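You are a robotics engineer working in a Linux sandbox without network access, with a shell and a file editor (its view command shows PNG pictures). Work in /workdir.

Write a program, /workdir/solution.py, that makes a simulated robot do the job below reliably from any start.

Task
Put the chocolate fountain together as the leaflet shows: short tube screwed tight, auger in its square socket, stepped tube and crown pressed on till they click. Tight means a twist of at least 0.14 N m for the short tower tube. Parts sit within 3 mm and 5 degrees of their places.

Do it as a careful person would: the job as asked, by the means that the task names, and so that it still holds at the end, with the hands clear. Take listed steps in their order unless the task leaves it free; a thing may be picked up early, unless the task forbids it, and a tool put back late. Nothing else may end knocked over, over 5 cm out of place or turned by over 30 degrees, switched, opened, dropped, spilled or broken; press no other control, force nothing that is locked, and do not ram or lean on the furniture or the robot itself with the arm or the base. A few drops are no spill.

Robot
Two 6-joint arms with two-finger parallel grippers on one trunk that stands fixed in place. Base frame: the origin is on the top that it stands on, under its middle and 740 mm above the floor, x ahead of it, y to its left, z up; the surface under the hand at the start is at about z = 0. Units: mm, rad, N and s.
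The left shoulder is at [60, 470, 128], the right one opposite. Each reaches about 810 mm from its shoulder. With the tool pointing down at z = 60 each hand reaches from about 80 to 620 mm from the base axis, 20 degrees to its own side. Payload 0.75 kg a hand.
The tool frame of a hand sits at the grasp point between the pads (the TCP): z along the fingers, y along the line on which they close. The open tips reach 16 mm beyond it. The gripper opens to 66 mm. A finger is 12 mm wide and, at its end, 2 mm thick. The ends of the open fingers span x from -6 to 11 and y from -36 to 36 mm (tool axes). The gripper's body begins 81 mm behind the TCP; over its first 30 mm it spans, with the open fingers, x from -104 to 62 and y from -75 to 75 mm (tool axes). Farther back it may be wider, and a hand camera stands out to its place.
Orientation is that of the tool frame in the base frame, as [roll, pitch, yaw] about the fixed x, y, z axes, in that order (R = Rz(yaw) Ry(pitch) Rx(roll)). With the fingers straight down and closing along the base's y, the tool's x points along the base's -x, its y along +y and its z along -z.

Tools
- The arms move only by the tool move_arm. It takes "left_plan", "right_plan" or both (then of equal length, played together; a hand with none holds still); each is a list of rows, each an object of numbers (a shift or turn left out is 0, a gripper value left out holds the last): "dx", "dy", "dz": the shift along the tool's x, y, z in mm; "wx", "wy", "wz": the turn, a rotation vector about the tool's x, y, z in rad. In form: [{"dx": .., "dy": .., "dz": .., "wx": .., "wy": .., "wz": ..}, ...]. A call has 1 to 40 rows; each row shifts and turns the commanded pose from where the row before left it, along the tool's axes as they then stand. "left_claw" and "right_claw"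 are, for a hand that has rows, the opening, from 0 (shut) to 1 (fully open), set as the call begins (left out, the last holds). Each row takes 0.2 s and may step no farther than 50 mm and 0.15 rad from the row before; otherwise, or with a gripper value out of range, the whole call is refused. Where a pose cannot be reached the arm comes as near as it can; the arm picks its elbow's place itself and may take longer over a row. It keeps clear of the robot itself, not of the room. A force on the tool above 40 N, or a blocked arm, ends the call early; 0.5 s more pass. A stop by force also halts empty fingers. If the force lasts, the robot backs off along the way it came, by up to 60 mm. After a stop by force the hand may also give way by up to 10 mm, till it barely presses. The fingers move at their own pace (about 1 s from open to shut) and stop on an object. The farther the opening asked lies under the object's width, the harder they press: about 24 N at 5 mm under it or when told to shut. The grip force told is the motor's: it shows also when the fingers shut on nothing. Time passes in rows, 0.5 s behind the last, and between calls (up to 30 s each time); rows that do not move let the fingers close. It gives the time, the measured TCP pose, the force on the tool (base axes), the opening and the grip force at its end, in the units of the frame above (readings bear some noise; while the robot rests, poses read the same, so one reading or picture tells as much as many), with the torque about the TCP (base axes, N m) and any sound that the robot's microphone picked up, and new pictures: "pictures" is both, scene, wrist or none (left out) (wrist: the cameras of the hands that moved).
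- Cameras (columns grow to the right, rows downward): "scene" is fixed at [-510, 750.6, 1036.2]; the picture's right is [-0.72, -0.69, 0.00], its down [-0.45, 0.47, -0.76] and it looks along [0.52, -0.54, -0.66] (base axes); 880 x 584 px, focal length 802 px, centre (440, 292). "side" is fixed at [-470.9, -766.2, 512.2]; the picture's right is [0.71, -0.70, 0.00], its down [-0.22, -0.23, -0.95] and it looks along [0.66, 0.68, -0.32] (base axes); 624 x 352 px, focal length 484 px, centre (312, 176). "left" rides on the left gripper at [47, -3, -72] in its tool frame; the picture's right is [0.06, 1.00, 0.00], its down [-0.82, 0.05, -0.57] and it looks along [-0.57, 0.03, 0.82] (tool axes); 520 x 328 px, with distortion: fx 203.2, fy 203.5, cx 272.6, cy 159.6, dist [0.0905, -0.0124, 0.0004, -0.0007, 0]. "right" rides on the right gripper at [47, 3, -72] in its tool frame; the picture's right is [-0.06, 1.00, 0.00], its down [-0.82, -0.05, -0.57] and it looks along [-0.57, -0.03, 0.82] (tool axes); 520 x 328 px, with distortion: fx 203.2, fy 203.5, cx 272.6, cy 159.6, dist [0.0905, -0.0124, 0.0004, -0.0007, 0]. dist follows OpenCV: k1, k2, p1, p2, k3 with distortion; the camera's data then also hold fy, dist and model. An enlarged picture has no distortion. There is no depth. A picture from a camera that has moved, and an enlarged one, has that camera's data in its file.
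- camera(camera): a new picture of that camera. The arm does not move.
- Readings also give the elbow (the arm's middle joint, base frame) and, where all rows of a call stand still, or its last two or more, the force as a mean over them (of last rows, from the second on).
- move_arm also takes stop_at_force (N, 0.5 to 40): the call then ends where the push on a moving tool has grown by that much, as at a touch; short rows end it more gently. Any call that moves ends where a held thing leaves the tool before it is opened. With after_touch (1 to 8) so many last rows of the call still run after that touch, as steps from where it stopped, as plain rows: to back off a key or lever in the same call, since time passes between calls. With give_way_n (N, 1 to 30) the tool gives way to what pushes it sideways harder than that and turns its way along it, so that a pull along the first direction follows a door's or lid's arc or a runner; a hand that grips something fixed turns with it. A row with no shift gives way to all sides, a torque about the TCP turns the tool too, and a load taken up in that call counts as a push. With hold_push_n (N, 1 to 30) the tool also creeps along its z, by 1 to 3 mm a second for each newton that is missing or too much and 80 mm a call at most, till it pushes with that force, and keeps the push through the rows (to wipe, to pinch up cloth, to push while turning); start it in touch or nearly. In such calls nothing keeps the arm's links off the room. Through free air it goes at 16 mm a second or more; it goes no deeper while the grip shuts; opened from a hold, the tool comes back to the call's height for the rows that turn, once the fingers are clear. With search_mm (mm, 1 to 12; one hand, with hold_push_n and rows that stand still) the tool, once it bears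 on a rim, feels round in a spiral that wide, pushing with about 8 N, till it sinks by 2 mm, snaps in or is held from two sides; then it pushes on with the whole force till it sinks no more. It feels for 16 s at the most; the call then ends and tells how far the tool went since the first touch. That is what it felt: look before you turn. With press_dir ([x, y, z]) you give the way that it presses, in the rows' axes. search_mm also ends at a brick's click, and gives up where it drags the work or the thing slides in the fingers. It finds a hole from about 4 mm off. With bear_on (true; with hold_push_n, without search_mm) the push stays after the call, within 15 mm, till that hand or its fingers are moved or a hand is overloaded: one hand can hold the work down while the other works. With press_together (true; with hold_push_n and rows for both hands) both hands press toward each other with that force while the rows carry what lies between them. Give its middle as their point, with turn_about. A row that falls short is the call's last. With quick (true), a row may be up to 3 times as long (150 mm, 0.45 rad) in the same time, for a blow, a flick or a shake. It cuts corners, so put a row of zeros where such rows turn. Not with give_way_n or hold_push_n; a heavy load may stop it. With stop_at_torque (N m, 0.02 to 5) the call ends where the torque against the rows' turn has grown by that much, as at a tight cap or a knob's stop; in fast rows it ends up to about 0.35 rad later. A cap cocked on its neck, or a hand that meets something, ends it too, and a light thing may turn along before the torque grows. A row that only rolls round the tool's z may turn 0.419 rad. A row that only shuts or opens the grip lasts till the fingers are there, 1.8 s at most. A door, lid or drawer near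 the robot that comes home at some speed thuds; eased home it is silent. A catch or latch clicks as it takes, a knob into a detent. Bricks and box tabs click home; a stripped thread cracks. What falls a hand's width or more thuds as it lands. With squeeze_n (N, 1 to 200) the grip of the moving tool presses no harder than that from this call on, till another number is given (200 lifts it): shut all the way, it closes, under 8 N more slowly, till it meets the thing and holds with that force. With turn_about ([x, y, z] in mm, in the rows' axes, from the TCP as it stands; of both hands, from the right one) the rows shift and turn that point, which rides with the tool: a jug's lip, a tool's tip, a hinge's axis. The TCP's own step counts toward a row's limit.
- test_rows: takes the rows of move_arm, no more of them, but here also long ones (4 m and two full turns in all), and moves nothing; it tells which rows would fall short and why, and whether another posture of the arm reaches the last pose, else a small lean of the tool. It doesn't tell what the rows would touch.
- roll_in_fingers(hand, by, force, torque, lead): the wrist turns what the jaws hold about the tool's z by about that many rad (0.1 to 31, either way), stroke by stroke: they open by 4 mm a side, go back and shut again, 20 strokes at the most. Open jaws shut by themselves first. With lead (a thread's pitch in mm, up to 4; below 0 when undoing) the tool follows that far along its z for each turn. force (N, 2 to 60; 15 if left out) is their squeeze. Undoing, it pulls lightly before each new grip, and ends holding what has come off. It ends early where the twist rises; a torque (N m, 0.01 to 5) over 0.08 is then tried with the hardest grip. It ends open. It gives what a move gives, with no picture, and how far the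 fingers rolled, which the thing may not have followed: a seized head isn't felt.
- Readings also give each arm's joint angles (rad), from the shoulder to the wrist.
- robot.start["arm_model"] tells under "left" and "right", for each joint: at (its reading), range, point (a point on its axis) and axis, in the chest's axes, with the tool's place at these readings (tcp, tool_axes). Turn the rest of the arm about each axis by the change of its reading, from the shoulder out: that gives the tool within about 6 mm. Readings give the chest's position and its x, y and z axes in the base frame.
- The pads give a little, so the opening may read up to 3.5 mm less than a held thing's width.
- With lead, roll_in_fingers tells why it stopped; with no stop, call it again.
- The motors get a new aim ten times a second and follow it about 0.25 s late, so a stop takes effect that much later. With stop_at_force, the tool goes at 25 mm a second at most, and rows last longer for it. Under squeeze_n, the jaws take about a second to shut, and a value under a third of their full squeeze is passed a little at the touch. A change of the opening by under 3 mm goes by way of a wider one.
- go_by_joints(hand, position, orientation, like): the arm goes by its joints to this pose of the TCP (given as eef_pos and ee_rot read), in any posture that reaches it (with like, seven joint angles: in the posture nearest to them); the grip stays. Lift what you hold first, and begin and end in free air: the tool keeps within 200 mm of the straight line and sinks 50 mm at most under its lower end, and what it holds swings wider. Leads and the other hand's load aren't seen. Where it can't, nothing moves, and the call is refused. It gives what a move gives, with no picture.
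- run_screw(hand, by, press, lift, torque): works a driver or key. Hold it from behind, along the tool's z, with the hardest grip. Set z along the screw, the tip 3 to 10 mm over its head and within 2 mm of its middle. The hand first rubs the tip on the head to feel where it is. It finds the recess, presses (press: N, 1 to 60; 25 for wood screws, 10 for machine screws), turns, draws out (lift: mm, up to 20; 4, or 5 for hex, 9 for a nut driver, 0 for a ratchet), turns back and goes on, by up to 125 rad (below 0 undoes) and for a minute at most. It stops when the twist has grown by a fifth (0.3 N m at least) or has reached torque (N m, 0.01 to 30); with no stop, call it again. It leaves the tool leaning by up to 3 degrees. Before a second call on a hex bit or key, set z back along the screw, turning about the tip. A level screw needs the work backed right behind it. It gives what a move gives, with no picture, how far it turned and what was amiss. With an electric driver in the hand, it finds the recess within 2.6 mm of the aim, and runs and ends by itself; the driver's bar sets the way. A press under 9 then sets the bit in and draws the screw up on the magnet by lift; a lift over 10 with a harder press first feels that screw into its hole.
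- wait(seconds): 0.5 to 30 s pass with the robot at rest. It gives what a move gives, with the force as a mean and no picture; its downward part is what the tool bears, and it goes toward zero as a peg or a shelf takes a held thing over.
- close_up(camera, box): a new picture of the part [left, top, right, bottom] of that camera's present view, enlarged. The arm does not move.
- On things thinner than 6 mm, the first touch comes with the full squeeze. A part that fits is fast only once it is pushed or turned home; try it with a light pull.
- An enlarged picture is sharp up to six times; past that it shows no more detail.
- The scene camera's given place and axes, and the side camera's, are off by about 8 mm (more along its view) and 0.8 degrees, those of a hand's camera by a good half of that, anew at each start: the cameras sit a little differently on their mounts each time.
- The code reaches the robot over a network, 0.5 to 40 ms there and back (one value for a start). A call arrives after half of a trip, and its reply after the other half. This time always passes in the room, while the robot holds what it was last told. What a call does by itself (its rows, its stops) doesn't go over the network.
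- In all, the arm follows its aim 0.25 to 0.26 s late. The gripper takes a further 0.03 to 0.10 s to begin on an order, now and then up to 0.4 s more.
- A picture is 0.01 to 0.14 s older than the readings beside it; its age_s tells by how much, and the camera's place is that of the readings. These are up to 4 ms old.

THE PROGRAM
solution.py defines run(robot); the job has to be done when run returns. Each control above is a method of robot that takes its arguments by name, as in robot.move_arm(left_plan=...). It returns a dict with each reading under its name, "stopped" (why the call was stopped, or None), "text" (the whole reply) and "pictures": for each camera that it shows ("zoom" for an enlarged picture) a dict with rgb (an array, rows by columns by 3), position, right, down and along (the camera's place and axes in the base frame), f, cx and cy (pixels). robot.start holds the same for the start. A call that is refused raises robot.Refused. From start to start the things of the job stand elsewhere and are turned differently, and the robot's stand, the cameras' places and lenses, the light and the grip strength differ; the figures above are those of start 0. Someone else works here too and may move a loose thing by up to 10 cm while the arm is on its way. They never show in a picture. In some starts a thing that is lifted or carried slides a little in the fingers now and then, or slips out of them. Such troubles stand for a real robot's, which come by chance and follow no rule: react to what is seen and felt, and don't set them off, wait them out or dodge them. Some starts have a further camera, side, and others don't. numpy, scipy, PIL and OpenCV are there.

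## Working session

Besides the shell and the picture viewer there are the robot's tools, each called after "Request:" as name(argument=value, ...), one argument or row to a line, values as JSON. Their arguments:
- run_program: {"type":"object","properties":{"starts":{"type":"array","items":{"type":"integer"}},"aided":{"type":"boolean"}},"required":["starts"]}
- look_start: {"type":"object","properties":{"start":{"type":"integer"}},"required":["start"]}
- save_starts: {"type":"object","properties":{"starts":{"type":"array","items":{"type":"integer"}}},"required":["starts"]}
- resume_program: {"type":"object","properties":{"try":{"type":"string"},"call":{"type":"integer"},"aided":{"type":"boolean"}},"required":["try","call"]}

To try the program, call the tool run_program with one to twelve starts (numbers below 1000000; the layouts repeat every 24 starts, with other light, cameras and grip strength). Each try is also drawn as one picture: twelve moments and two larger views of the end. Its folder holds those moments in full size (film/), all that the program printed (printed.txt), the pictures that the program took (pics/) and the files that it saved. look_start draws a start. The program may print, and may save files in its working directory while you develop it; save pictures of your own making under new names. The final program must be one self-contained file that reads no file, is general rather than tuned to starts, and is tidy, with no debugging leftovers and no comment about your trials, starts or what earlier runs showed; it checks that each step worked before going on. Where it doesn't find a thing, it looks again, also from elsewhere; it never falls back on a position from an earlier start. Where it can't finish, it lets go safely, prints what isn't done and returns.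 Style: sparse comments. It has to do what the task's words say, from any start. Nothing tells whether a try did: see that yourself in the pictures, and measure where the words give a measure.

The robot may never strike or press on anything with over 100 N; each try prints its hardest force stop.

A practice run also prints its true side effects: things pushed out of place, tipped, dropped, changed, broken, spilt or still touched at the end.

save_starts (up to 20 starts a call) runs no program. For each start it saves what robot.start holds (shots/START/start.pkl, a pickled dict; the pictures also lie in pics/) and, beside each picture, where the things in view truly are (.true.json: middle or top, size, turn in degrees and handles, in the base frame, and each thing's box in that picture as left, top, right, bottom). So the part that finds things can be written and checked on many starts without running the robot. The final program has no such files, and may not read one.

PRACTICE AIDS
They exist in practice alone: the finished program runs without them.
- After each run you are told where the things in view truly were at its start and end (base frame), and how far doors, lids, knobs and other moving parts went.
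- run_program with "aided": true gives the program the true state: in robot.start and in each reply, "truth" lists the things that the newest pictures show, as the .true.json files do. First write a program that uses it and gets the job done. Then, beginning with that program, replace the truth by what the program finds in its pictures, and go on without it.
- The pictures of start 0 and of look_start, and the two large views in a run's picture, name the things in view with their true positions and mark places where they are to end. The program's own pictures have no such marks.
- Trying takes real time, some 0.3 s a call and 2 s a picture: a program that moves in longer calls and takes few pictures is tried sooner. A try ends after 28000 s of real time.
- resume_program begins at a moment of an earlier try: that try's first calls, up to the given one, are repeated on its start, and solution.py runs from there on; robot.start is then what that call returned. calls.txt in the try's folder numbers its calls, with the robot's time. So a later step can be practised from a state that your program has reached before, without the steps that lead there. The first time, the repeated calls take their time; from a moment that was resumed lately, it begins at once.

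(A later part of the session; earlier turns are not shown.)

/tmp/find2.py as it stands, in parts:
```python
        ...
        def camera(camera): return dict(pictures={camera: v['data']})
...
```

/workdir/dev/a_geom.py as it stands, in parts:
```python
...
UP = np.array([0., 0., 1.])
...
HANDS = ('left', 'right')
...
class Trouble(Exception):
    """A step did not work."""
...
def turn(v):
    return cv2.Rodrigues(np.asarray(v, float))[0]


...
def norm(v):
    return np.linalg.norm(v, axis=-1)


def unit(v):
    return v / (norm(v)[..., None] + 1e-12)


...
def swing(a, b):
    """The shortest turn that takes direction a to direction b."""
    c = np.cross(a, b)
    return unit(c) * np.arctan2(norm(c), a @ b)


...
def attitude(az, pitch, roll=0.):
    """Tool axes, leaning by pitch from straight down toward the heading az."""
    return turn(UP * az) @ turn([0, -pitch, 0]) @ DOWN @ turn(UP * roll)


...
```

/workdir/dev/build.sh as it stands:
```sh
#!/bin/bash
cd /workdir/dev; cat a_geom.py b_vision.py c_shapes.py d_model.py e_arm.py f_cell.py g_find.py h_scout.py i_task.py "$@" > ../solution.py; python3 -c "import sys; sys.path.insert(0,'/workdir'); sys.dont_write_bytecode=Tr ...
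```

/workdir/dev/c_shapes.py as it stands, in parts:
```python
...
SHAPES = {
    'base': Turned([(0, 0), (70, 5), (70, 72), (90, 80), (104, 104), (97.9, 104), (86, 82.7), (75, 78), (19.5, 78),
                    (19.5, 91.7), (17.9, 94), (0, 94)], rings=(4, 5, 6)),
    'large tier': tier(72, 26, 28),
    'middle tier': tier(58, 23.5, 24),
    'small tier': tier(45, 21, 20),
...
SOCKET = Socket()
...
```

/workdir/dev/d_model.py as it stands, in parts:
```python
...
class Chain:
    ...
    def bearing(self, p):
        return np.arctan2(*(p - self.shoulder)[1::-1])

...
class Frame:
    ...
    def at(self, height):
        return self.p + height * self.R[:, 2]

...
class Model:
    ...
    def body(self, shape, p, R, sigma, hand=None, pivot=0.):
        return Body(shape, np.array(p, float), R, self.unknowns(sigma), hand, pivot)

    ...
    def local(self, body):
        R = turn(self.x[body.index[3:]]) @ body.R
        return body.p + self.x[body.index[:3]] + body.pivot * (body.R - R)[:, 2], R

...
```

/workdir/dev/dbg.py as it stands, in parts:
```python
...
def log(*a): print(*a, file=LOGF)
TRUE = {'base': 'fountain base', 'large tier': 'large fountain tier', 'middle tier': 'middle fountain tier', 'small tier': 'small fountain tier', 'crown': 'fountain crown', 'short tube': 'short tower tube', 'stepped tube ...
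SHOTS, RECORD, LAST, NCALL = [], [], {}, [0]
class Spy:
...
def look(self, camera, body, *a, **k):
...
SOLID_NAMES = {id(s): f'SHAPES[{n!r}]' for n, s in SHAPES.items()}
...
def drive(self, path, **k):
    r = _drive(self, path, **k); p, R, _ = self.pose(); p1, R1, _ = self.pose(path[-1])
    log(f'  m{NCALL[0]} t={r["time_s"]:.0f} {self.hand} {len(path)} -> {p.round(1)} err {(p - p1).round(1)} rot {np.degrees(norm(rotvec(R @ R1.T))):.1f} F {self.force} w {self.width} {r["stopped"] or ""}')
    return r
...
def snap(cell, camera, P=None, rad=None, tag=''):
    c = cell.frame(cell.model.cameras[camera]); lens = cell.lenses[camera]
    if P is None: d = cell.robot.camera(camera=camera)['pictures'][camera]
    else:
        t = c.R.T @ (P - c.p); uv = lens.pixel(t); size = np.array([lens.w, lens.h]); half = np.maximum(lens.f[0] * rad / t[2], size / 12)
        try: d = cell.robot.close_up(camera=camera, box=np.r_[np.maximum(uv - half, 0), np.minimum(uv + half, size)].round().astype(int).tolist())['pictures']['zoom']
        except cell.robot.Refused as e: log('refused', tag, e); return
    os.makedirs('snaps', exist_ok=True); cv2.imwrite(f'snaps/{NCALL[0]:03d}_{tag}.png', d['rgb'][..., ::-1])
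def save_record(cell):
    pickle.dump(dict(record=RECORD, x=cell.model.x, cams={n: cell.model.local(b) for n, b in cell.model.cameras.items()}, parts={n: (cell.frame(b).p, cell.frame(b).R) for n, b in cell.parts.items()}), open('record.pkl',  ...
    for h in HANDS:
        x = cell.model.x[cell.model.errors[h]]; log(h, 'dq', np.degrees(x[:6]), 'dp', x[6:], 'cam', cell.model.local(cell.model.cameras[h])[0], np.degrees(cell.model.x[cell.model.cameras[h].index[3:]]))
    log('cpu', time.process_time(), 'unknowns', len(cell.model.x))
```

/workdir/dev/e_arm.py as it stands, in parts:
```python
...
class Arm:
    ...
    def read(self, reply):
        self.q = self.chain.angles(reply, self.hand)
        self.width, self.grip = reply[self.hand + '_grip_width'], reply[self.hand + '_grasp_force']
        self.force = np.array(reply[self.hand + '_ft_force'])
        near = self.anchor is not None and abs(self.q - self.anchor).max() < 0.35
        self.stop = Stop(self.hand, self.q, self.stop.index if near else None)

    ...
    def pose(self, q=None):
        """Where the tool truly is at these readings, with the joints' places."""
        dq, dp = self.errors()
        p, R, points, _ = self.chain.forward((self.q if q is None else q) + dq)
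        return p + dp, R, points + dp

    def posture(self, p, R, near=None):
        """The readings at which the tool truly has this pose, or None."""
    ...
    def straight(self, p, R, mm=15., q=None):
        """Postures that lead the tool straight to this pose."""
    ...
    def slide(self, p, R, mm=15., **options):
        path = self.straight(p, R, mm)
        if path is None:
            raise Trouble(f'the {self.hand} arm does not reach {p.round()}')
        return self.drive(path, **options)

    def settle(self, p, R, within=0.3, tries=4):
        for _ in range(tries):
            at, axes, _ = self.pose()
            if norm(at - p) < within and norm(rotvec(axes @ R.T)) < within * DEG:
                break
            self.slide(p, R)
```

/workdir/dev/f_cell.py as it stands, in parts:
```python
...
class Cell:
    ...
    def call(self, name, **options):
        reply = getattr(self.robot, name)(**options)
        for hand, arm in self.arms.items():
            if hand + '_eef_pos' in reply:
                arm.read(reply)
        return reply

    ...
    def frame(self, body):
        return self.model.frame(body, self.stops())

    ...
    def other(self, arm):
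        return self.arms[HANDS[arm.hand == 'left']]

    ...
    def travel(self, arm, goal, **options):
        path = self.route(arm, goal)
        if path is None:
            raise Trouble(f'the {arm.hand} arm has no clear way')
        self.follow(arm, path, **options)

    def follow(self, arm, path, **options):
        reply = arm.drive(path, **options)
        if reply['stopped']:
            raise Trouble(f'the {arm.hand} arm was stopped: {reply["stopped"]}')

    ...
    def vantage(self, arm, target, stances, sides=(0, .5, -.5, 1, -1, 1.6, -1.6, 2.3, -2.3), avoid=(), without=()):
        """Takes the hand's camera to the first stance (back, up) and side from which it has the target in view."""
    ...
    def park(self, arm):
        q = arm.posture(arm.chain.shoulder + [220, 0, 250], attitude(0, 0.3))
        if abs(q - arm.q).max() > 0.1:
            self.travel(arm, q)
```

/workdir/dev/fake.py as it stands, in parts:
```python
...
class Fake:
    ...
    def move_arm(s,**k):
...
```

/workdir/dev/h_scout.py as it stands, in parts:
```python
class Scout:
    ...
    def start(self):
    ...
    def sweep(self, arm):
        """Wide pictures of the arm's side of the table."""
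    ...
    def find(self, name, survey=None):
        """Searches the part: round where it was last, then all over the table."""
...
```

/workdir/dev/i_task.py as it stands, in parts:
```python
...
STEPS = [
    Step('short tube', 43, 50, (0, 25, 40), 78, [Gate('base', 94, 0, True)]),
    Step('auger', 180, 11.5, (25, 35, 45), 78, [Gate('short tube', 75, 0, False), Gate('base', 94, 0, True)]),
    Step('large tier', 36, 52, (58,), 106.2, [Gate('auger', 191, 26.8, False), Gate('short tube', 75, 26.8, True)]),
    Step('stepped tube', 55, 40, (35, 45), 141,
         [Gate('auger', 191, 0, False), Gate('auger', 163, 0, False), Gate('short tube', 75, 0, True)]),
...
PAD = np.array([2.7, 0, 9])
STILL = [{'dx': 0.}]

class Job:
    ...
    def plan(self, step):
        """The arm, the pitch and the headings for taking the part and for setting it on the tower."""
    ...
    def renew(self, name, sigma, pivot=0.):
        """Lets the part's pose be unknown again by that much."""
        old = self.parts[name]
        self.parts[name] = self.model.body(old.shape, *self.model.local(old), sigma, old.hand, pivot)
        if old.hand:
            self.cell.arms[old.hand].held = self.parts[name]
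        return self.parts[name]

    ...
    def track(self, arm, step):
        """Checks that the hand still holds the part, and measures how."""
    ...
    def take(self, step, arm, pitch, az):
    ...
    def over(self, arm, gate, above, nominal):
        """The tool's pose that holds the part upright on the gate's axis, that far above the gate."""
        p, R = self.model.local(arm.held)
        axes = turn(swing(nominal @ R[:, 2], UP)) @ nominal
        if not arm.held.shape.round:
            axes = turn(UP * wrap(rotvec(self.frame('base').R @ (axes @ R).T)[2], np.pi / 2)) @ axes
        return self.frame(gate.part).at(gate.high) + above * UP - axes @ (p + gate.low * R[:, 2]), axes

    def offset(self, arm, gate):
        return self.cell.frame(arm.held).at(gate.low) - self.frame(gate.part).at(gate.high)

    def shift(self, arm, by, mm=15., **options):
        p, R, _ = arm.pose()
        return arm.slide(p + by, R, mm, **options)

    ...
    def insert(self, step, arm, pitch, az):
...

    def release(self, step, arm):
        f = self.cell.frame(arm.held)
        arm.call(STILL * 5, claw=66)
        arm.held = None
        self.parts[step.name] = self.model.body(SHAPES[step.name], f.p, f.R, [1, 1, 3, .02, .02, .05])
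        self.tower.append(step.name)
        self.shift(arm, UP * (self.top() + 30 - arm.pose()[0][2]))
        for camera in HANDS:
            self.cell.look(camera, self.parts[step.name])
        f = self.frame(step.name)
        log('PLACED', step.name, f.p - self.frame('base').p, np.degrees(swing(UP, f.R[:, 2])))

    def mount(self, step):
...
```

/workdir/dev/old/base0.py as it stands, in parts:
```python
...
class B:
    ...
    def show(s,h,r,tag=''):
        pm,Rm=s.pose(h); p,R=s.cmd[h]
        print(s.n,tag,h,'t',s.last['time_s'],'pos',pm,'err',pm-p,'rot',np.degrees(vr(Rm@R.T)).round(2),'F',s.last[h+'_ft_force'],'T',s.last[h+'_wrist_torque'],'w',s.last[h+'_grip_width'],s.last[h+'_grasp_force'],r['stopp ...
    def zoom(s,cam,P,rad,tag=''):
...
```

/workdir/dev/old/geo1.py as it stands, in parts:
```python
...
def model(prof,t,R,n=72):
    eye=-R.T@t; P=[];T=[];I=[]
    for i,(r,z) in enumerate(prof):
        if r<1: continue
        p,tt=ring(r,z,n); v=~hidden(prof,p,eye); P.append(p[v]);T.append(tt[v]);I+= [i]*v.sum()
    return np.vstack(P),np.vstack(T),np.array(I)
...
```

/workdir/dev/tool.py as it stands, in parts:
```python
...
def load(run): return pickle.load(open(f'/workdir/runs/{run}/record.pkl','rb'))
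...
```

View /workdir/runs/009_start0/snaps/109_thread.png

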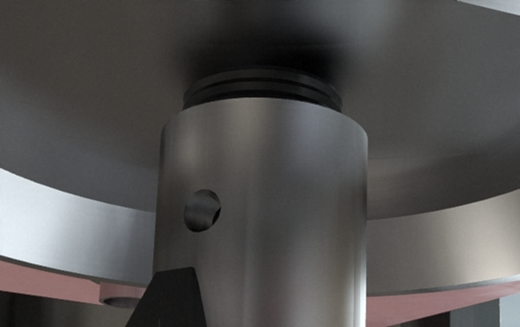

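```bash
cd /workdir/dev; cat >> dbg.py <<'EOF'
import base64, zlib
def _named():
    g = globals(); d = {n: v for n, v in g.items() if isinstance(v, type) and v.__module__ == Job.__module__}
    d.update({n: eval(n) for n in SOLID_NAMES.values()}); d['SOCKET'] = SOCKET
    return d
def checkpoint(job, tag, *extra):
    ids = {id(v): n for n, v in _named().items()}; ids[id(job.cell.robot)] = 'ROBOT'
    class P(pickle.Pickler):
        def persistent_id(s, o): return 'IMG' if isinstance(o, np.ndarray) and o.ndim == 3 and o.size > 1e5 else ids.get(id(o))
    b = io.BytesIO(); job.model.factor = None; P(b, 4).dump((job, NCALL[0], extra))
    os.makedirs('ck', exist_ok=True); open(f'ck/{NCALL[0]:04d}_{tag.replace(" ", "")}.txt', 'w').write(base64.b64encode(zlib.compress(b.getvalue())).decode()); log('CHECKPOINT', NCALL[0], tag)
def restore(robot, text):
    names = _named(); names['ROBOT'] = robot; names['IMG'] = None
    class U(pickle.Unpickler):
        def persistent_load(s, n): return names[n]
    job, NCALL[0], extra = U(io.BytesIO(zlib.decompress(base64.b64decode(text)))).load()
    return (job, *extra)
def truth(*names): return ' '.join(f'{n}: {t["centre"]} turn {t.get("turn")} tilt {t["tilt"]}' for n in names for t in [LAST.get('truth', {}).get(TRUE[n])] if t)
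EOF
cat > ck.sh <<'EOF'
#!/bin/bash
# ck.sh RUN NUMBER -> ck.py with the checkpoint
f=$(ls /workdir/runs/$1/ck/$(printf %04d $2)_*); echo "CK = '$(cat $f)'" > /workdir/dev/ck.py; echo $f
EOF
chmod +x ck.sh
cat > x8.py <<'EOF'


def seat(self, step, arm, nominal):
    cell, gate = self.cell, step.gates[-1]; watcher = cell.other(arm)
    log(LAST['truth'][TRUE['short tube']])
    arm.call(STILL); checkpoint(self, 'lowered', arm, nominal)
    def state(tag):
        r = LAST['reply']; tq = r[arm.hand + '_wrist_torque']
        cell.look(watcher.hand, self.renew(step.name, [.5, .5, 3, .02, .02, .01], 40)); f = cell.frame(arm.held)
        cell.robot.camera(camera='scene')
        log('STATE', tag, f.p - self.frame('base').p, np.degrees(swing(UP, f.R[:, 2])), 'tool', arm.pose()[0], 'q6', arm.q[5], 'F', arm.force, 'T', tq, arm.width, arm.grip, truth('short tube', 'base'))
    self.shift(arm, -3 * UP, 2.5, touch=True); state('pushed')
    for k in range(16):
        if arm.q[5] > 2.3:
            arm.call(STILL * 4, claw=62); arm.drive(arm.sweep(arm.q, np.r_[arm.q[:5], -1])); arm.call(STILL * 4, claw=0)
        r = arm.call([{'wz': .15, 'dz': .1}] * 4 + STILL * 3); state(f'turn {k}')
        if r['stopped'] or abs(r[arm.hand + '_wrist_torque'][2]) > .5: break
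    raise Trouble('end')
Job.seat = seat
def run(robot):
    job = Job(Spy(robot))
    try:
        job.scout.start()
        for step in STEPS: job.mount(step)
    except Exception as e: log(traceback.format_exc()); print(repr(e))
    finally: save_record(job.cell)
EOF
./build.sh dbg.py x8.py; python3 -c "
import pickle; s=pickle.load(open('/workdir/shots/0/start.pkl','rb')); print(s['arm_model']['right']['range'], s['arm_model']['right']['axis'])"; cat /workdir/shots/0/pics/*scene*.true.json | head -c 900
```

```text
[[-3.05433, 3.05433], [-1.81514, 1.22173], [0.0, 0.0], [0.03491, 3.10669], [-3.05433, 3.05433], [-1.8326, 2.19911], [-3.05433, 3.05433]] [[0.0, 0.0, 1.0], [-0.5994, 0.8005, 0.0], [0.0, 0.0, 0.0], [-0.5994, 0.8005, 0.0], [0.7416, 0.5553, 0.3764], [-0.599, 0.8007, -0.001], [-0.0137, -0.0115, -0.9998]]
{"time_s": 0.0, "things": [{"name": "fountain auger", "centre": [132.0, -268.0, 101.0], "size": [25.0, 25.0, 191.0], "yaw": -108.0, "tilt": 0, "foot_top_z": [5.0, 196.0], "box": [561, 217, 581, 294]}, {"name": "large fountain tier", "centre": [355.0, 213.0, 21.0], "size": [144.0, 144.0, 42.0], "yaw": 3.0, "tilt": 0, "foot_top_z": [0.0, 42.0], "box": [258, 344, 340, 400]}, {"name": "middle fountain tier", "centre": [275.0, -200.0, 19.0], "size": [116.0, 116.0, 38.0], "yaw": -163.0, "tilt": 0, "foot_top_z": [0.0, 38.0], "box": [462, 261, 517, 303]}, {"name": "small fountain tier", "centre": [431.0, -436.0, 17.0], "size": [90.0, 90.0, 34.0], "yaw": 7.0, "tilt": 0, "foot_top_z": [0.0, 34.0], "box": [486, 187, 525, 216]}, {"name": "short tower tube", "centre": [445.0, -221.0, 38.0], "size": [50.0, 50.0, 75.0], "yaw": 94.0, "tilt": 0, "foot_top_z": [0.0, 75.0], "box": [423, 208, 447, 251]}, {"
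```

Request:
run_program(
  starts=[0],
  aided=true,
)

```text
start 0: the program ran to its end; ended at 241 s after 165 calls; force stops 0; side effects: cf lower is still touched; picture: runs/010_start0/film.png
truly, at the start (base frame, mm): fountain auger middle [132.0, -268.0, 101.0], turned -108.0 degrees; large fountain tier middle [355.0, 213.0, 21.0], turned 3.0 degrees; middle fountain tier middle [275.0, -200.0, 19.0], turned -163.0 degrees; small fountain tier middle [431.0, -436.0, 17.0], turned 7.0 degrees; short tower tube middle [445.0, -221.0, 38.0], turned 94.0 degrees; stepped tower tube middle [112.0, -58.0, 56.0], turned -27.0 degrees; fountain crown middle [95.0, 254.0, 16.0], turned 42.0 degrees; fountain base middle [300.0, 0.0, 52.0], turned -90.0 degrees; fountain leaflet middle [562.0, 207.0, 133.0], turned -92.0 degrees; auger stand middle [132.0, -268.0, 11.0], turned -108.0 degrees
truly, at the end (base frame, mm): fountain auger middle [132.0, -268.0, 101.0], turned -108.0 degrees; large fountain tier middle [355.0, 213.0, 21.0], turned 3.0 degrees; middle fountain tier middle [275.0, -200.0, 19.0], turned -163.0 degrees; small fountain tier middle [431.0, -436.0, 17.0], turned 7.0 degrees; short tower tube middle [298.0, 2.0, 117.0], turned -71.0 degrees; stepped tower tube middle [112.0, -58.0, 56.0], turned -27.0 degrees; fountain crown middle [95.0, 254.0, 16.0], turned 42.0 degrees; fountain base middle [298.0, 2.0, 52.0], turned -93.0 degrees; fountain leaflet middle [562.0, 207.0, 133.0], turned -92.0 degrees; auger stand middle [132.0, -268.0, 11.0], turned -108.0 degrees
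Trouble('end')
```

```bash
cd /workdir/runs/010_start0; sed -i 's/t.get("turn")/t.get("yaw")/' ../../dev/dbg.py; grep -E "STATE|CHECK|gate|    >" log.txt | cut -c1-280; ls ck
```

```text
    > 85 move_arm {'right_claw': 1.0}  w 66.0 66.0
    > 92 move_arm {'right_claw': 0.0}  w 66.0 49.4
gate Gate(part='base', high=94, low=0, tight=True) 0 [0.3  0.16 5.28] -> [ 0.18  0.94 -6.63]
CHECKPOINT 108 lowered
STATE pushed [ 0.29  0.82 87.11] [-1.    0.35  0.  ] tool [296.28  -0.77 139.48] q6 -0.002999903397086821 F [-2.4 -5.4 -2.5] T [0.1, 0.04, -0.02] 49.4 23.2 short tube: [300.0, 1.0, 125.0] turn None tilt 1 base: [300.0, 0.0, 52.0] turn None tilt 0
STATE turn 0 [-0.23 -0.04 84.46] [-1.62  1.87  0.  ] tool [296.26  -0.6  136.69] q6 0.5929999666850516 F [-0.4 -1.2 -1.3] T [0.13, -0.02, 0.15] 49.4 24.0 short tube: [301.0, 1.0, 122.0] turn None tilt 3 base: [300.0, 0.0, 52.0] turn None tilt 0
STATE turn 1 [-0.28  0.34 84.4 ] [-0.32  2.6   0.  ] tool [296.58  -0.19 136.61] q6 1.190000184187646 F [1.1 2.5 1. ] T [0.02, 0.0, 0.13] 49.4 24.1 short tube: [301.0, 1.0, 122.0] turn None tilt 3 base: [300.0, 0.0, 52.0] turn None tilt 0
STATE turn 2 [-0.09 -0.24 84.04] [ 0.38  1.61 -0.  ] tool [296.19  -0.58 136.19] q6 1.7909999796410958 F [-3.1 -5.7 -3.7] T [0.1, 0.03, 0.11] 49.4 23.8 short tube: [301.0, 0.0, 122.0] turn None tilt 2 base: [300.0, 0.0, 52.0] turn None tilt 0
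STATE turn 3 [ 0.26 -0.16 84.17] [ 1.01  0.74 -0.  ] tool [296.54  -0.34 136.23] q6 2.386000284980779 F [-2.7 -6.4 -2.3] T [0.08, -0.1, 0.18] 49.4 23.6 short tube: [300.0, -1.0, 122.0] turn None tilt 1 base: [300.0, 0.0, 52.0] turn None tilt 0
    > 124 move_arm {'right_claw': 0.9393939393939394}  w 66.0 62.4
    > 126 move_arm {'right_claw': 0.0}  w 66.0 47.8
STATE turn 4 [-0.23  1.57 82.52] [ 0.05 -0.02  0.  ] tool [296.69   0.68 139.55] q6 -0.40299985817657247 F [ 1.9  0.9 -0.2] T [-0.02, 0.29, 0.22] 47.8 23.7 short tube: [300.0, 0.0, 120.0] turn None tilt 0 base: [300.0, 0.0, 52.0] turn None tilt 0
STATE turn 5 [ 0.3   0.47 81.98] [-0.06 -0.    0.  ] tool [297.94   0.26 139.47] q6 0.19900006222571368 F [2.8 4.1 0.1] T [0.15, 0.13, 0.18] 47.8 23.8 short tube: [300.0, 0.0, 120.0] turn None tilt 0 base: [300.0, 0.0, 52.0] turn None tilt 0
STATE turn 6 [ 0.54 -0.06 81.6 ] [-0.14 -0.01  0.  ] tool [298.81  -0.63 139.56] q6 0.7920002961713767 F [4.4 5.6 2.6] T [0.22, 0.02, 0.18] 47.8 23.8 short tube: [300.0, 0.0, 119.0] turn None tilt 0 base: [300.0, 0.0, 52.0] turn None tilt 0
STATE turn 7 [ 0.61 -0.43 81.27] [-0.13  0.11  0.  ] tool [299.01  -2.26 139.29] q6 1.3999998985076636 F [5.  7.8 4.5] T [0.27, 0.08, 0.19] 47.8 23.5 short tube: [300.0, 0.0, 119.0] turn None tilt 0 base: [300.0, 0.0, 52.0] turn None tilt 0
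STATE turn 8 [ 0.72  0.06 81.25] [-0.41  0.05  0.  ] tool [298.17  -2.75 139.13] q6 1.9969999633534035 F [ 0.2 -2.   0.6] T [0.38, -0.23, 0.23] 47.8 23.8 short tube: [300.0, 0.0, 119.0] turn None tilt 0 base: [300.0, 0.0, 52.0] turn None tilt 0
STATE turn 9 [ 0.93 -0.12 80.73] [-0.21  0.    0.  ] tool [296.83  -3.7  138.78] q6 2.59699996668237 F [3.3 5.5 7. ] T [-0.22, 0.05, 0.21] 47.8 24.5 short tube: [300.0, 0.0, 119.0] turn None tilt 0 base: [300.0, 0.0, 52.0] turn None tilt 0
    > 145 move_arm {'right_claw': 0.9393939393939394}  w 66.0 61.8
    > 147 move_arm {'right_claw': 0.0}  w 66.0 47.8
STATE turn 10 [ 0.67 -0.18 80.36] [ 0.03 -0.07  0.  ] tool [296.99   0.42 139.45] q6 -0.3980000625302757 F [-2.4 -6.4  0.2] T [0.09, 0.14, 0.17] 47.8 23.9 short tube: [300.0, 0.0, 118.0] turn None tilt 0 base: [300.0, 0.0, 52.0] turn None tilt 0
STATE turn 11 [ 0.43 -0.03 80.22] [-0.1 -0.   0. ] tool [297.61  -0.04 139.12] q6 0.19700000668359885 F [ -4.7 -10.5   0.3] T [0.29, -0.01, 0.16] 47.8 24.1 short tube: [300.0, 0.0, 118.0] turn None tilt 0 base: [300.0, 0.0, 52.0] turn None tilt 0
STATE turn 12 [ 0.58 -0.09 80.01] [-0.16 -0.03  0.  ] tool [298.21  -0.57 138.73] q6 0.7940003604496251 F [-2.4 -7.   0.2] T [0.23, -0.17, 0.17] 47.8 23.5 short tube: [300.0, 0.0, 118.0] turn None tilt 0 base: [300.0, 0.0, 52.0] turn None tilt 0
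STATE turn 13 [ 0.08 -0.27 79.64] [-0.23  0.08  0.  ] tool [298.07  -1.34 138.48] q6 1.3980001292781035 F [3.8 4.9 5.4] T [0.19, 0.1, 0.2] 47.8 23.7 short tube: [300.0, 0.0, 117.0] turn None tilt 0 base: [300.0, 0.0, 52.0] turn None tilt 0
STATE turn 14 [ 0.18  0.12 79.55] [-0.36  0.05  0.  ] tool [297.69  -1.96 138.45] q6 2.0000002398410843 F [-0.8 -4.5  0.6] T [0.36, -0.18, 0.17] 47.8 23.7 short tube: [300.0, 0.0, 117.0] turn None tilt 0 base: [300.0, 0.0, 52.0] turn None tilt 0
STATE turn 15 [-2.13  2.21 79.08] [-0.05  0.01  0.  ] tool [294.42  -0.45 138.19] q6 2.596999995970568 F [1.4 3.6 4.4] T [-0.21, -0.31, 0.19] 47.8 23.8 short tube: [298.0, 2.0, 117.0] turn None tilt 0 base: [298.0, 2.0, 52.0] turn None tilt 0
0108_lowered.txt
```

```bash
cd /workdir/dev; tail -3 ../runs/010_start0/calls.txt; cat > x9.py <<'EOF'


def run(robot):
    robot = Spy(robot)
    def show(tag, r):
        robot.camera(camera='scene')
        log(tag, 'q', r['right_joint angles'], 'p', r['right_eef_pos'], 'F', r['right_ft_force'], 'T', r['right_wrist_torque'], r['right_grip_width'], truth('short tube', 'base'), r['stopped'])
    show('open', robot.move_arm(right_plan=STILL * 4, right_claw=1))
    for k in range(4): show('back', robot.move_arm(right_plan=[{'wz': -.4}] * 3))
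    for k in range(3): show('free', robot.move_arm(right_plan=[{'wz': .1}] * 3 + STILL * 3))
    show('shut', robot.move_arm(right_plan=STILL * 4, right_claw=0))
    for k in range(10): show('turn', robot.move_arm(right_plan=[{'wz': .02}] * 2 + STILL * 3))
    show('stop', robot.move_arm(right_plan=[{'wz': .03}] * 10, stop_at_torque=0.2))
    show('open', robot.move_arm(right_plan=STILL * 4, right_claw=1))
EOF
./build.sh dbg.py x9.py
```

```text
163 240.2 s move_arm
164 240.3 s close_up
165 241.1 s camera
```

Request:
resume_program(
  try="010_start0",
  call=165,
  aided=true,
)

```text
start 0: the program ran to its end; ended at 275 s after 42 calls; force stops 0; side effects: none; picture: runs/011_start0/film.png
truly, at the start (base frame, mm): fountain auger middle [132.0, -268.0, 101.0], turned -108.0 degrees; large fountain tier middle [355.0, 213.0, 21.0], turned 3.0 degrees; middle fountain tier middle [275.0, -200.0, 19.0], turned -163.0 degrees; small fountain tier middle [431.0, -436.0, 17.0], turned 7.0 degrees; short tower tube middle [445.0, -221.0, 38.0], turned 94.0 degrees; stepped tower tube middle [112.0, -58.0, 56.0], turned -27.0 degrees; fountain crown middle [95.0, 254.0, 16.0], turned 42.0 degrees; fountain base middle [300.0, 0.0, 52.0], turned -90.0 degrees; fountain leaflet middle [562.0, 207.0, 133.0], turned -92.0 degrees; auger stand middle [132.0, -268.0, 11.0], turned -108.0 degrees
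truly, at the end (base frame, mm): fountain auger middle [132.0, -268.0, 101.0], turned -108.0 degrees; large fountain tier middle [355.0, 213.0, 21.0], turned 3.0 degrees; middle fountain tier middle [275.0, -200.0, 19.0], turned -163.0 degrees; small fountain tier middle [431.0, -436.0, 17.0], turned 7.0 degrees; short tower tube middle [298.0, 2.0, 116.0], turned -111.0 degrees; stepped tower tube middle [112.0, -58.0, 56.0], turned -27.0 degrees; fountain crown middle [95.0, 254.0, 16.0], turned 42.0 degrees; fountain base middle [298.0, 2.0, 52.0], turned -93.0 degrees; fountain leaflet middle [562.0, 207.0, 133.0], turned -92.0 degrees; auger stand middle [132.0, -268.0, 11.0], turned -108.0 degrees
```

```bash
cd /workdir/runs/011_start0; grep -v "    >" log.txt | sed 's/short tube/st/; s/tilt 0//g' | cut -c1-250
```

```text
open q [1.121, 0.642, 0.0, 0.911, -0.014, 1.55, 2.599] p [296.0, 10.2, 138.2] F [1.4, 4.1, 2.2] T [-0.14, -0.01, 0.08] 65.8 st: [298.0, 2.0, 117.0] turn -71.0  base: [298.0, 2.0, 52.0] turn -93.0  None
back q [1.119, 0.642, 0.0, 0.911, -0.017, 1.55, 1.419] p [296.5, 10.0, 138.2] F [-2.1, -1.5, -0.9] T [0.1, 0.04, -0.13] 65.8 st: [298.0, 2.0, 117.0] turn -71.0  base: [298.0, 2.0, 52.0] turn -93.0  None
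back q [1.119, 0.642, 0.0, 0.911, -0.016, 1.55, 0.222] p [296.4, 10.0, 138.2] F [-0.6, -1.4, -0.5] T [0.0, -0.03, -0.12] 65.8 st: [298.0, 2.0, 117.0] turn -71.0  base: [298.0, 2.0, 52.0] turn -93.0  None
back q [1.119, 0.642, 0.0, 0.911, -0.019, 1.548, -0.977] p [296.7, 10.3, 138.3] F [1.2, 4.0, 1.7] T [-0.14, 0.01, -0.13] 65.8 st: [298.0, 2.0, 117.0] turn -71.0  base: [298.0, 2.0, 52.0] turn -93.0  None
back q [1.119, 0.642, 0.0, 0.915, -0.017, 1.543, -2.176] p [296.8, 10.8, 137.3] F [4.9, 11.1, 2.8] T [-0.09, 0.08, -0.1] 65.8 st: [298.0, 2.0, 117.0] turn -71.0  base: [298.0, 2.0, 52.0] turn -93.0  None
free q [1.119, 0.642, 0.0, 0.915, -0.019, 1.545, -1.902] p [296.7, 10.2, 137.3] F [3.7, 8.0, 3.7] T [-0.07, 0.12, 0.15] 65.8 st: [298.0, 2.0, 117.0] turn -71.0  base: [298.0, 2.0, 52.0] turn -93.0  None
free q [1.119, 0.642, 0.0, 0.915, -0.019, 1.548, -1.6] p [296.5, 9.3, 137.2] F [-0.8, -1.8, -1.3] T [0.06, -0.1, 0.13] 65.8 st: [298.0, 2.0, 117.0] turn -71.0  base: [298.0, 2.0, 52.0] turn -93.0  None
free q [1.119, 0.642, 0.0, 0.913, -0.017, 1.553, -1.3] p [296.1, 8.9, 137.6] F [-7.4, -13.8, -5.0] T [0.1, -0.08, 0.16] 65.8 st: [298.0, 2.0, 117.0] turn -71.0  base: [298.0, 2.0, 52.0] turn -93.0  None
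shut q [1.121, 0.642, 0.0, 0.913, -0.019, 1.553, -1.295] p [296.2, 8.8, 137.6] F [-3.8, -9.1, -0.5] T [0.23, -0.4, 0.16] 49.4 st: [298.0, 2.0, 117.0] turn -71.0  base: [298.0, 2.0, 52.0] turn -93.0  None
turn q [1.121, 0.642, 0.0, 0.913, -0.019, 1.553, -1.26] p [296.2, 8.8, 137.6] F [4.7, 11.3, 7.2] T [-0.27, 0.06, 0.14] 49.4 st: [298.0, 2.0, 117.0] turn -73.0  base: [298.0, 2.0, 52.0] turn -93.0  None
turn q [1.121, 0.642, 0.0, 0.915, -0.019, 1.553, -1.225] p [296.1, 8.8, 137.6] F [5.8, 11.1, 7.5] T [-0.34, 0.08, 0.18] 49.4 st: [298.0, 2.0, 117.0] turn -75.0  base: [298.0, 2.0, 52.0] turn -93.0  None
turn q [1.121, 0.642, 0.0, 0.915, -0.019, 1.553, -1.18] p [296.1, 8.7, 137.6] F [4.7, 8.5, 5.0] T [-0.16, -0.02, 0.16] 49.4 st: [298.0, 2.0, 117.0] turn -77.0  base: [298.0, 2.0, 52.0] turn -93.0  None
turn q [1.121, 0.641, 0.0, 0.915, -0.019, 1.553, -1.143] p [296.1, 8.7, 137.6] F [4.0, 7.2, 4.1] T [-0.2, -0.03, 0.16] 49.4 st: [298.0, 2.0, 117.0] turn -80.0  base: [298.0, 2.0, 52.0] turn -93.0  None
turn q [1.121, 0.641, 0.0, 0.916, -0.019, 1.552, -1.098] p [296.0, 8.7, 137.5] F [5.6, 12.1, 7.7] T [-0.3, 0.05, 0.15] 49.4 st: [298.0, 2.0, 117.0] turn -82.0  base: [298.0, 2.0, 52.0] turn -93.0  None
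turn q [1.119, 0.641, 0.0, 0.916, -0.019, 1.552, -1.061] p [296.0, 8.6, 137.5] F [0.1, 1.3, 3.0] T [-0.18, -0.06, 0.18] 49.4 st: [298.0, 2.0, 117.0] turn -84.0  base: [298.0, 2.0, 52.0] turn -93.0  None
turn q [1.119, 0.641, 0.0, 0.916, -0.019, 1.552, -1.023] p [295.9, 8.6, 137.5] F [5.1, 11.3, 7.7] T [-0.3, 0.03, 0.19] 49.4 st: [298.0, 2.0, 117.0] turn -86.0  base: [298.0, 2.0, 52.0] turn -93.0  None
turn q [1.119, 0.642, 0.0, 0.915, -0.017, 1.555, -0.981] p [295.9, 8.6, 137.5] F [-0.6, 1.4, 2.2] T [-0.1, -0.05, 0.16] 49.4 st: [298.0, 2.0, 117.0] turn -89.0  base: [298.0, 2.0, 52.0] turn -93.0  None
turn q [1.119, 0.642, 0.0, 0.915, -0.017, 1.553, -0.939] p [295.8, 8.5, 137.5] F [1.8, 4.5, 4.3] T [-0.21, -0.14, 0.16] 49.4 st: [298.0, 2.0, 117.0] turn -91.0  base: [298.0, 2.0, 52.0] turn -93.0  None
turn q [1.119, 0.641, 0.0, 0.915, -0.017, 1.553, -0.897] p [295.8, 8.5, 137.5] F [-0.4, -2.6, 0.5] T [0.11, -0.3, 0.19] 49.4 st: [298.0, 2.0, 116.0] turn -94.0  base: [298.0, 2.0, 52.0] turn -93.0  None
stop q [1.121, 0.641, 0.0, 0.916, -0.017, 1.555, -0.602] p [295.3, 8.2, 137.3] F [0.2, 0.8, 2.4] T [0.04, -0.33, 0.17] 49.4 st: [298.0, 2.0, 116.0] turn -111.0  base: [298.0, 2.0, 52.0] turn -93.0  None
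open q [1.121, 0.641, 0.0, 0.916, -0.016, 1.548, -0.6] p [295.6, 9.8, 137.5] F [0.6, 1.8, -0.5] T [-0.14, -0.02, 0.07] 66.0 st: [298.0, 2.0, 116.0] turn -111.0  base: [298.0, 2.0, 52.0] turn -93.0  None
```

```bash
cd /workdir/dev; cat > x9.py <<'EOF'


def run(robot):
    robot = Spy(robot)
    def show(tag, r):
        robot.camera(camera='scene')
        log(tag, 'q6', r['right_joint angles'][6], 'p', r['right_eef_pos'], 'F', r['right_ft_force'], 'T', r['right_wrist_torque'], r['right_grip_width'], truth('short tube', 'base'), r['stopped'])
    show('shut', robot.move_arm(right_plan=STILL * 4, right_claw=0))
    for k in range(6):
        r = robot.move_arm(right_plan=[{'wz': .05}] * 8, stop_at_torque=0.15); show('stop', r)
        if r['stopped']: break
    for k in range(12): show('turn', robot.move_arm(right_plan=[{'wz': .02}] * 2 + STILL * 3))
    show('open', robot.move_arm(right_plan=STILL * 4, right_claw=1))
EOF
./build.sh dbg.py x9.py; tail -2 ../runs/011_start0/calls.txt
```

```text
206 274.5 s move_arm
207 274.5 s camera
```

Request:
resume_program(
  try="011_start0",
  call=207,
  aided=true,
)

```text
start 0: the program ran to its end; ended at 309 s after 38 calls; force stops 0; side effects: none; picture: runs/012_start0/film.png
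truly, at the start (base frame, mm): fountain auger middle [132.0, -268.0, 101.0], turned -108.0 degrees; large fountain tier middle [355.0, 213.0, 21.0], turned 3.0 degrees; middle fountain tier middle [275.0, -200.0, 19.0], turned -163.0 degrees; small fountain tier middle [431.0, -436.0, 17.0], turned 7.0 degrees; short tower tube middle [445.0, -221.0, 38.0], turned 94.0 degrees; stepped tower tube middle [112.0, -58.0, 56.0], turned -27.0 degrees; fountain crown middle [95.0, 254.0, 16.0], turned 42.0 degrees; fountain base middle [300.0, 0.0, 52.0], turned -90.0 degrees; fountain leaflet middle [562.0, 207.0, 133.0], turned -92.0 degrees; auger stand middle [132.0, -268.0, 11.0], turned -108.0 degrees
truly, at the end (base frame, mm): fountain auger middle [132.0, -268.0, 101.0], turned -108.0 degrees; large fountain tier middle [355.0, 213.0, 21.0], turned 3.0 degrees; middle fountain tier middle [275.0, -200.0, 19.0], turned -163.0 degrees; small fountain tier middle [431.0, -436.0, 17.0], turned 7.0 degrees; short tower tube middle [298.0, 2.0, 116.0], turned 163.0 degrees; stepped tower tube middle [112.0, -58.0, 56.0], turned -27.0 degrees; fountain crown middle [95.0, 254.0, 16.0], turned 42.0 degrees; fountain base middle [298.0, 2.0, 52.0], turned -93.0 degrees; fountain leaflet middle [562.0, 207.0, 133.0], turned -92.0 degrees; auger stand middle [132.0, -268.0, 11.0], turned -108.0 degrees
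```

```bash
cd /workdir/runs/012_start0; grep -v "    >" log.txt | sed 's/short tube/st/; s/tilt 0//g' | cut -c1-250; grep "    >" log.txt | cut -c1-400
```

```text
shut q6 -0.599 p [295.3, 9.0, 137.7] F [-1.3, -2.4, 1.7] T [-0.06, 0.25, 0.15] 49.4 st: [298.0, 2.0, 116.0] turn -111.0  base: [298.0, 2.0, 52.0] turn -93.0  None
stop q6 -0.202 p [295.0, 9.1, 137.5] F [4.2, 9.5, 5.6] T [-0.29, -0.11, 0.15] 49.4 st: [298.0, 2.0, 116.0] turn -133.0  base: [298.0, 2.0, 52.0] turn -93.0  None
stop q6 0.201 p [294.7, 9.3, 137.4] F [0.5, 3.9, 2.6] T [-0.24, -0.03, 0.19] 49.4 st: [298.0, 2.0, 116.0] turn -156.0  base: [298.0, 2.0, 52.0] turn -93.0  None
stop q6 0.599 p [294.5, 9.5, 137.2] F [-2.3, -4.1, 0.1] T [0.19, 0.24, 0.29] 49.4 st: [298.0, 2.0, 116.0] turn -179.0  base: [298.0, 2.0, 52.0] turn -93.0  None
stop q6 0.995 p [294.5, 9.9, 137.3] F [-2.4, -5.7, -0.1] T [-0.17, -0.14, 0.15] 48.8 st: [298.0, 2.0, 116.0] turn 163.0  base: [298.0, 2.0, 52.0] turn -93.0  None
stop q6 1.157 p [294.7, 9.9, 137.4] F [-2.2, -5.0, 0.4] T [-0.01, 0.07, -0.23] 47.8 st: [298.0, 2.0, 116.0] turn 163.0  base: [298.0, 2.0, 52.0] turn -93.0  stopped in row 4 (right hand): the torque grew by the amount asked; the commanded pose is now
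turn q6 1.161 p [294.6, 9.9, 137.4] F [-2.2, -7.4, -0.2] T [0.26, 0.01, 0.66] 47.8 st: [298.0, 2.0, 116.0] turn 163.0  base: [298.0, 2.0, 52.0] turn -93.0  None
turn q6 1.204 p [293.9, 9.9, 137.3] F [2.0, 4.0, 2.3] T [-0.23, 0.0, 0.68] 48.0 st: [298.0, 2.0, 116.0] turn 163.0  base: [298.0, 2.0, 52.0] turn -93.0  None
turn q6 1.248 p [293.0, 10.0, 137.4] F [-6.7, -14.5, 0.5] T [0.2, 0.05, 0.57] 48.2 st: [298.0, 2.0, 116.0] turn 163.0  base: [298.0, 2.0, 52.0] turn -93.0  None
turn q6 1.286 p [292.3, 10.2, 137.3] F [6.1, 11.3, 5.7] T [-0.21, 0.22, 0.58] 48.4 st: [298.0, 2.0, 116.0] turn 163.0  base: [298.0, 2.0, 52.0] turn -93.0  None
turn q6 1.325 p [291.4, 10.4, 137.3] F [6.9, 13.5, 7.7] T [-0.32, 0.08, 0.61] 48.6 st: [298.0, 2.0, 116.0] turn 163.0  base: [298.0, 2.0, 52.0] turn -93.0  None
turn q6 1.377 p [290.6, 11.0, 137.2] F [4.5, 9.0, 4.8] T [-0.22, 0.16, 0.16] 48.2 st: [298.0, 2.0, 116.0] turn 163.0  base: [298.0, 2.0, 52.0] turn -93.0  None
turn q6 1.412 p [289.9, 11.4, 137.2] F [-6.1, -7.9, -0.4] T [0.02, -0.04, 0.34] 47.8 st: [298.0, 2.0, 116.0] turn 163.0  base: [298.0, 2.0, 52.0] turn -93.0  None
turn q6 1.452 p [289.0, 12.1, 137.1] F [-5.0, -8.7, 0.0] T [0.04, -0.03, 0.2] 47.6 st: [298.0, 2.0, 116.0] turn 163.0  base: [298.0, 2.0, 52.0] turn -93.0  None
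turn q6 1.494 p [288.3, 12.9, 137.1] F [4.3, 12.9, 6.6] T [-0.35, 0.16, 0.3] 47.0 st: [298.0, 2.0, 116.0] turn 163.0  base: [298.0, 2.0, 52.0] turn -93.0  None
turn q6 1.531 p [287.7, 13.3, 137.2] F [-4.6, -6.8, 0.2] T [-0.07, 0.01, 0.35] 46.8 st: [298.0, 2.0, 116.0] turn 163.0  base: [298.0, 2.0, 52.0] turn -93.0  None
turn q6 1.569 p [286.7, 13.8, 137.2] F [-6.7, -9.9, 0.0] T [0.12, 0.12, 0.48] 46.6 st: [298.0, 2.0, 116.0] turn 163.0  base: [298.0, 2.0, 52.0] turn -93.0  None
turn q6 1.613 p [286.2, 14.4, 137.4] F [-5.7, -9.9, -0.2] T [-0.02, 0.15, 0.5] 46.8 st: [298.0, 2.0, 116.0] turn 163.0  base: [298.0, 2.0, 52.0] turn -93.0  None
open q6 1.62 p [293.5, 10.2, 137.3] F [-2.7, -6.0, -1.8] T [0.15, 0.01, 0.1] 65.8 st: [298.0, 2.0, 116.0] turn 163.0  base: [298.0, 2.0, 52.0] turn -93.0  None
    > 1 move_arm {'right_claw': 0}  w 66.0 49.4
    > 3 move_arm {'stop_at_torque': 0.15}  w 66.0 49.4
    > 5 move_arm {'stop_at_torque': 0.15}  w 66.0 49.4
    > 7 move_arm {'stop_at_torque': 0.15}  w 66.0 49.4
    > 9 move_arm {'stop_at_torque': 0.15}  w 66.0 48.8
    > 11 move_arm {'stop_at_torque': 0.15} stopped in row 4 (right hand): the torque grew by the amount asked; the commanded pose is now the measured one w 66.0 47.8
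    > 37 move_arm {'right_claw': 1}  w 66.0 65.8
```

```bash
cd /workdir/dev; python3 - <<'EOF'
s=open('e_arm.py').read()
s=s.replace("""        self.force = np.array(reply[self.hand + '_ft_force'])
""","""        self.force, self.twist = np.array(reply[self.hand + '_ft_force']), reply[self.hand + '_wrist_torque'][2]
""")
open('e_arm.py','w').write(s)
s=open('i_task.py').read()
a=s.index("    def release(self")
s=s[:a]+'''    def let_go(self, step, arm):
        f = self.cell.frame(arm.held)
        arm.call(STILL * 5, claw=66)
        arm.held = None
        self.parts[step.name] = self.model.body(SHAPES[step.name], f.p, f.R, [1, 1, 3, .02, .02, .05])
        self.tower.append(step.name)

    def withdraw(self, arm):
        """Draws the open hand back from the tower, in the plane between its fingers."""
        p, R, _ = arm.pose()
        back = np.cross(UP, R[:, 1])
        self.cell.follow(arm, arm.straight(p + 15 * UP + 70 * unit(back * [1, 1, 0]) - 20 * R[:, 2], R))

    def resight(self, arm, name):
        """Measures the base and a part on it anew, as both may have been shifted a little."""
        for other in self.tower:
            self.renew(other, [3, 3, .2, .002, .002, .05] if other == 'base' else [3, 3, 3, .02, .02, .05], 40)
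        return [self.cell.look(arm.hand, self.parts[n]) for n in (name, 'base')]

    def stroke(self, arm, angle, **options):
        """Turns the gripped tube clockwise about its axis, following the thread."""
        (p, R, _), axis, path = arm.pose(), self.frame('short tube').at(50), [arm.q]
        for a in np.linspace(0, angle, int(angle / 0.14) + 2)[1:]:
            spin = turn(-a * UP)
            path.append(arm.posture(axis + spin @ (p - axis) - UP * (a * LEAD / 2 / np.pi + min(a, 1)), spin @ R, path[-1]))
            if path[-1] is None:
                raise Trouble('the wrist does not turn that far')
        return arm.drive(path[1:], touch=True, **options)

    def screw(self, step):
        """Turns the short tube home stroke by stroke, and then tight."""
        cell, foot = self.cell, self.frame(step.name).p
        arm = min(cell.arms.values(), key=lambda arm: norm(foot - arm.chain.shoulder) + 0.1 * norm(foot - arm.pose()[0]))
        square = attitude(arm.chain.bearing(foot), 0)

        def centre(roll):
            arm.drive(arm.sweep(arm.q, np.r_[arm.q[:5], roll - 0.1]))
            self.resight(arm, step.name)
            R = arm.pose(np.r_[arm.q[:5], roll])[1]
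            arm.settle(self.frame(step.name).at(48), turn(swing(R[:, 2], -UP)) @ R, 0.8, 4)

        if arm.pose()[1][2, 2] > -0.98 or norm(arm.pose()[0] - foot) > 80:
            for other in cell.arms.values():
                if norm(other.pose()[0] - foot) < 80:
                    self.withdraw(other)
            cell.park(cell.other(arm))
            cell.travel(arm, arm.posture(foot + 65 * UP + 65 * square[:, 0], square), claw=66)
            self.resight(arm, step.name)
            arm.slide(self.frame(step.name).at(55), square)
        cell.park(cell.other(arm))
        for _ in range(9):
            centre(-2.7)
            left, idle = self.frame(step.name).p[2] - self.frame('base').at(step.seat)[2], arm.twist
            log('SCREW left', left, 'idle', idle, 'off', self.frame(step.name).at(48) - arm.pose()[0], self.frame(step.name).p - self.frame('base').p, truth('short tube', 'base'))
            arm.call(STILL * 5, claw=0)
            twist = 0
            for _ in range(4 if left < 1.5 else 0):
                self.stroke(arm, 0.03)
                twist = max(twist, arm.twist - idle)
                log('   twist', arm.twist)
                if twist > 0.3:
                    break
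            if twist < 0.22:
                self.stroke(arm, 5.2, stop_at_torque=0.15)
            arm.call(STILL * 4, claw=66)
            if twist >= 0.22:
                break
        centre(0)
        self.withdraw(arm)
        if twist < 0.22:
            raise Trouble('the short tube does not get tight')

    def mount(self, step):
        for attempt in range(3):
            arm, pitch, az, to = self.plan(step)
            log('=====', step.name, arm.hand, pitch, np.degrees([az, to]))
            self.cell.park(self.cell.other(arm))
            try:
                self.take(step, arm, pitch, az)
                break
            except Moved as e:
                log(e)
                self.scout.find('stand' if step.name == 'auger' else step.name)
        self.insert(step, arm, pitch, to)
        self.finish(step, arm)

    def finish(self, step, arm):
        self.let_go(step, arm)
        if step.name == 'short tube':
            self.screw(step)
        else:
            self.withdraw(arm)
        for camera in HANDS:
            self.cell.look(camera, self.parts[step.name])
        f = self.frame(step.name)
        log('PLACED', step.name, f.p - self.frame('base').p, np.degrees(swing(UP, f.R[:, 2])), truth(step.name, 'base'))
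'''
s=s.replace("STILL = [","LEAD = 3.2\nSTILL = [")
open('i_task.py','w').write(s)
EOF
./ck.sh 010_start0 108
cat > x10.py <<'EOF'


def seat(self, step, arm, nominal):
    cell, gate = self.cell, step.gates[-1]; watcher = cell.other(arm)
    def state(tag):
        self.track(arm, step); cell.look(watcher.hand, arm.held); f = cell.frame(arm.held)
        log('STATE', tag, f.p - self.frame('base').p, np.degrees(swing(UP, f.R[:, 2])), 'tool', arm.pose()[0], arm.force, 'in hand', self.model.local(arm.held)[0], truth(step.name, 'base'))
    arm.call(STILL); checkpoint(self, 'in ' + step.name, step.name, arm, nominal)
    if step.name == 'short tube': return
    d = self.frame('base').at(step.seat)[2] - cell.frame(arm.held).p[2]
    arm.slide(*self.over(arm, gate, self.offset(arm, gate)[2] + d - 3, nominal), 4, touch=True); state('lowered')
    if step.name in ('stepped tube', 'crown'):
        for n in (8, 15, 25):
            r = arm.call(STILL * 12, hold_push_n=n, press_dir=(arm.pose()[1].T @ -UP).tolist()); arm.lag = np.zeros(6); state(f'pressed {n}')
Job.seat = seat
def run(robot):
    job, arm, nominal = restore(Spy(robot), CK)
    for a in job.cell.arms.values(): a.read(robot.start)
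    try:
        job.finish(STEPS[0], arm)
        cell = job.cell
        cell.vantage(arm, job.frame('base').at(94), [(5, 200), (15, 200), (25, 200)], without=[job.parts[n] for n in job.tower])
        snap(cell, arm.hand, job.frame('base').at(94), 30, 'socket'); cell.look(arm.hand, job.parts['base'], SOCKET)
        for step in STEPS[1:]:
            arm.call(STILL); checkpoint(job, 'before ' + step.name); job.mount(step)
    except Exception as e: log(traceback.format_exc()); print(repr(e))
    finally: save_record(job.cell)
EOF
./build.sh dbg.py ck.py x10.py
```

```text
/workdir/runs/010_start0/ck/0108_lowered.txt
```

Request:
resume_program(
  try="010_start0",
  call=108,
  aided=true,
)

```text
start 0: the program ran to its end; ended at 435 s after 174 calls; force stops 0; side effects: cf upper is still touched; picture: runs/013_start0/film.png
truly, at the start (base frame, mm): fountain auger middle [132.0, -268.0, 101.0], turned -108.0 degrees; large fountain tier middle [355.0, 213.0, 21.0], turned 3.0 degrees; middle fountain tier middle [275.0, -200.0, 19.0], turned -163.0 degrees; small fountain tier middle [431.0, -436.0, 17.0], turned 7.0 degrees; short tower tube middle [445.0, -221.0, 38.0], turned 94.0 degrees; stepped tower tube middle [112.0, -58.0, 56.0], turned -27.0 degrees; fountain crown middle [95.0, 254.0, 16.0], turned 42.0 degrees; fountain base middle [300.0, 0.0, 52.0], turned -90.0 degrees; fountain leaflet middle [562.0, 207.0, 133.0], turned -92.0 degrees; auger stand middle [132.0, -268.0, 11.0], turned -108.0 degrees
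truly, at the end (base frame, mm): fountain auger middle [307.0, 0.0, 174.0], turned -83.0 degrees; large fountain tier middle [307.0, -1.0, 129.0], turned 5.0 degrees; middle fountain tier middle [275.0, -200.0, 19.0], turned -163.0 degrees; small fountain tier middle [431.0, -436.0, 17.0], turned 7.0 degrees; short tower tube middle [308.0, -1.0, 116.0], turned -39.0 degrees; stepped tower tube middle [307.0, 1.0, 198.0], turned -87.0 degrees; fountain crown middle [95.0, 254.0, 16.0], turned 42.0 degrees; fountain base middle [308.0, -1.0, 53.0], turned -82.0 degrees; fountain leaflet middle [562.0, 207.0, 133.0], turned -92.0 degrees; auger stand middle [131.0, -270.0, 11.0], turned -109.0 degrees
Trouble('the stepped tube does not show in the hand')
```

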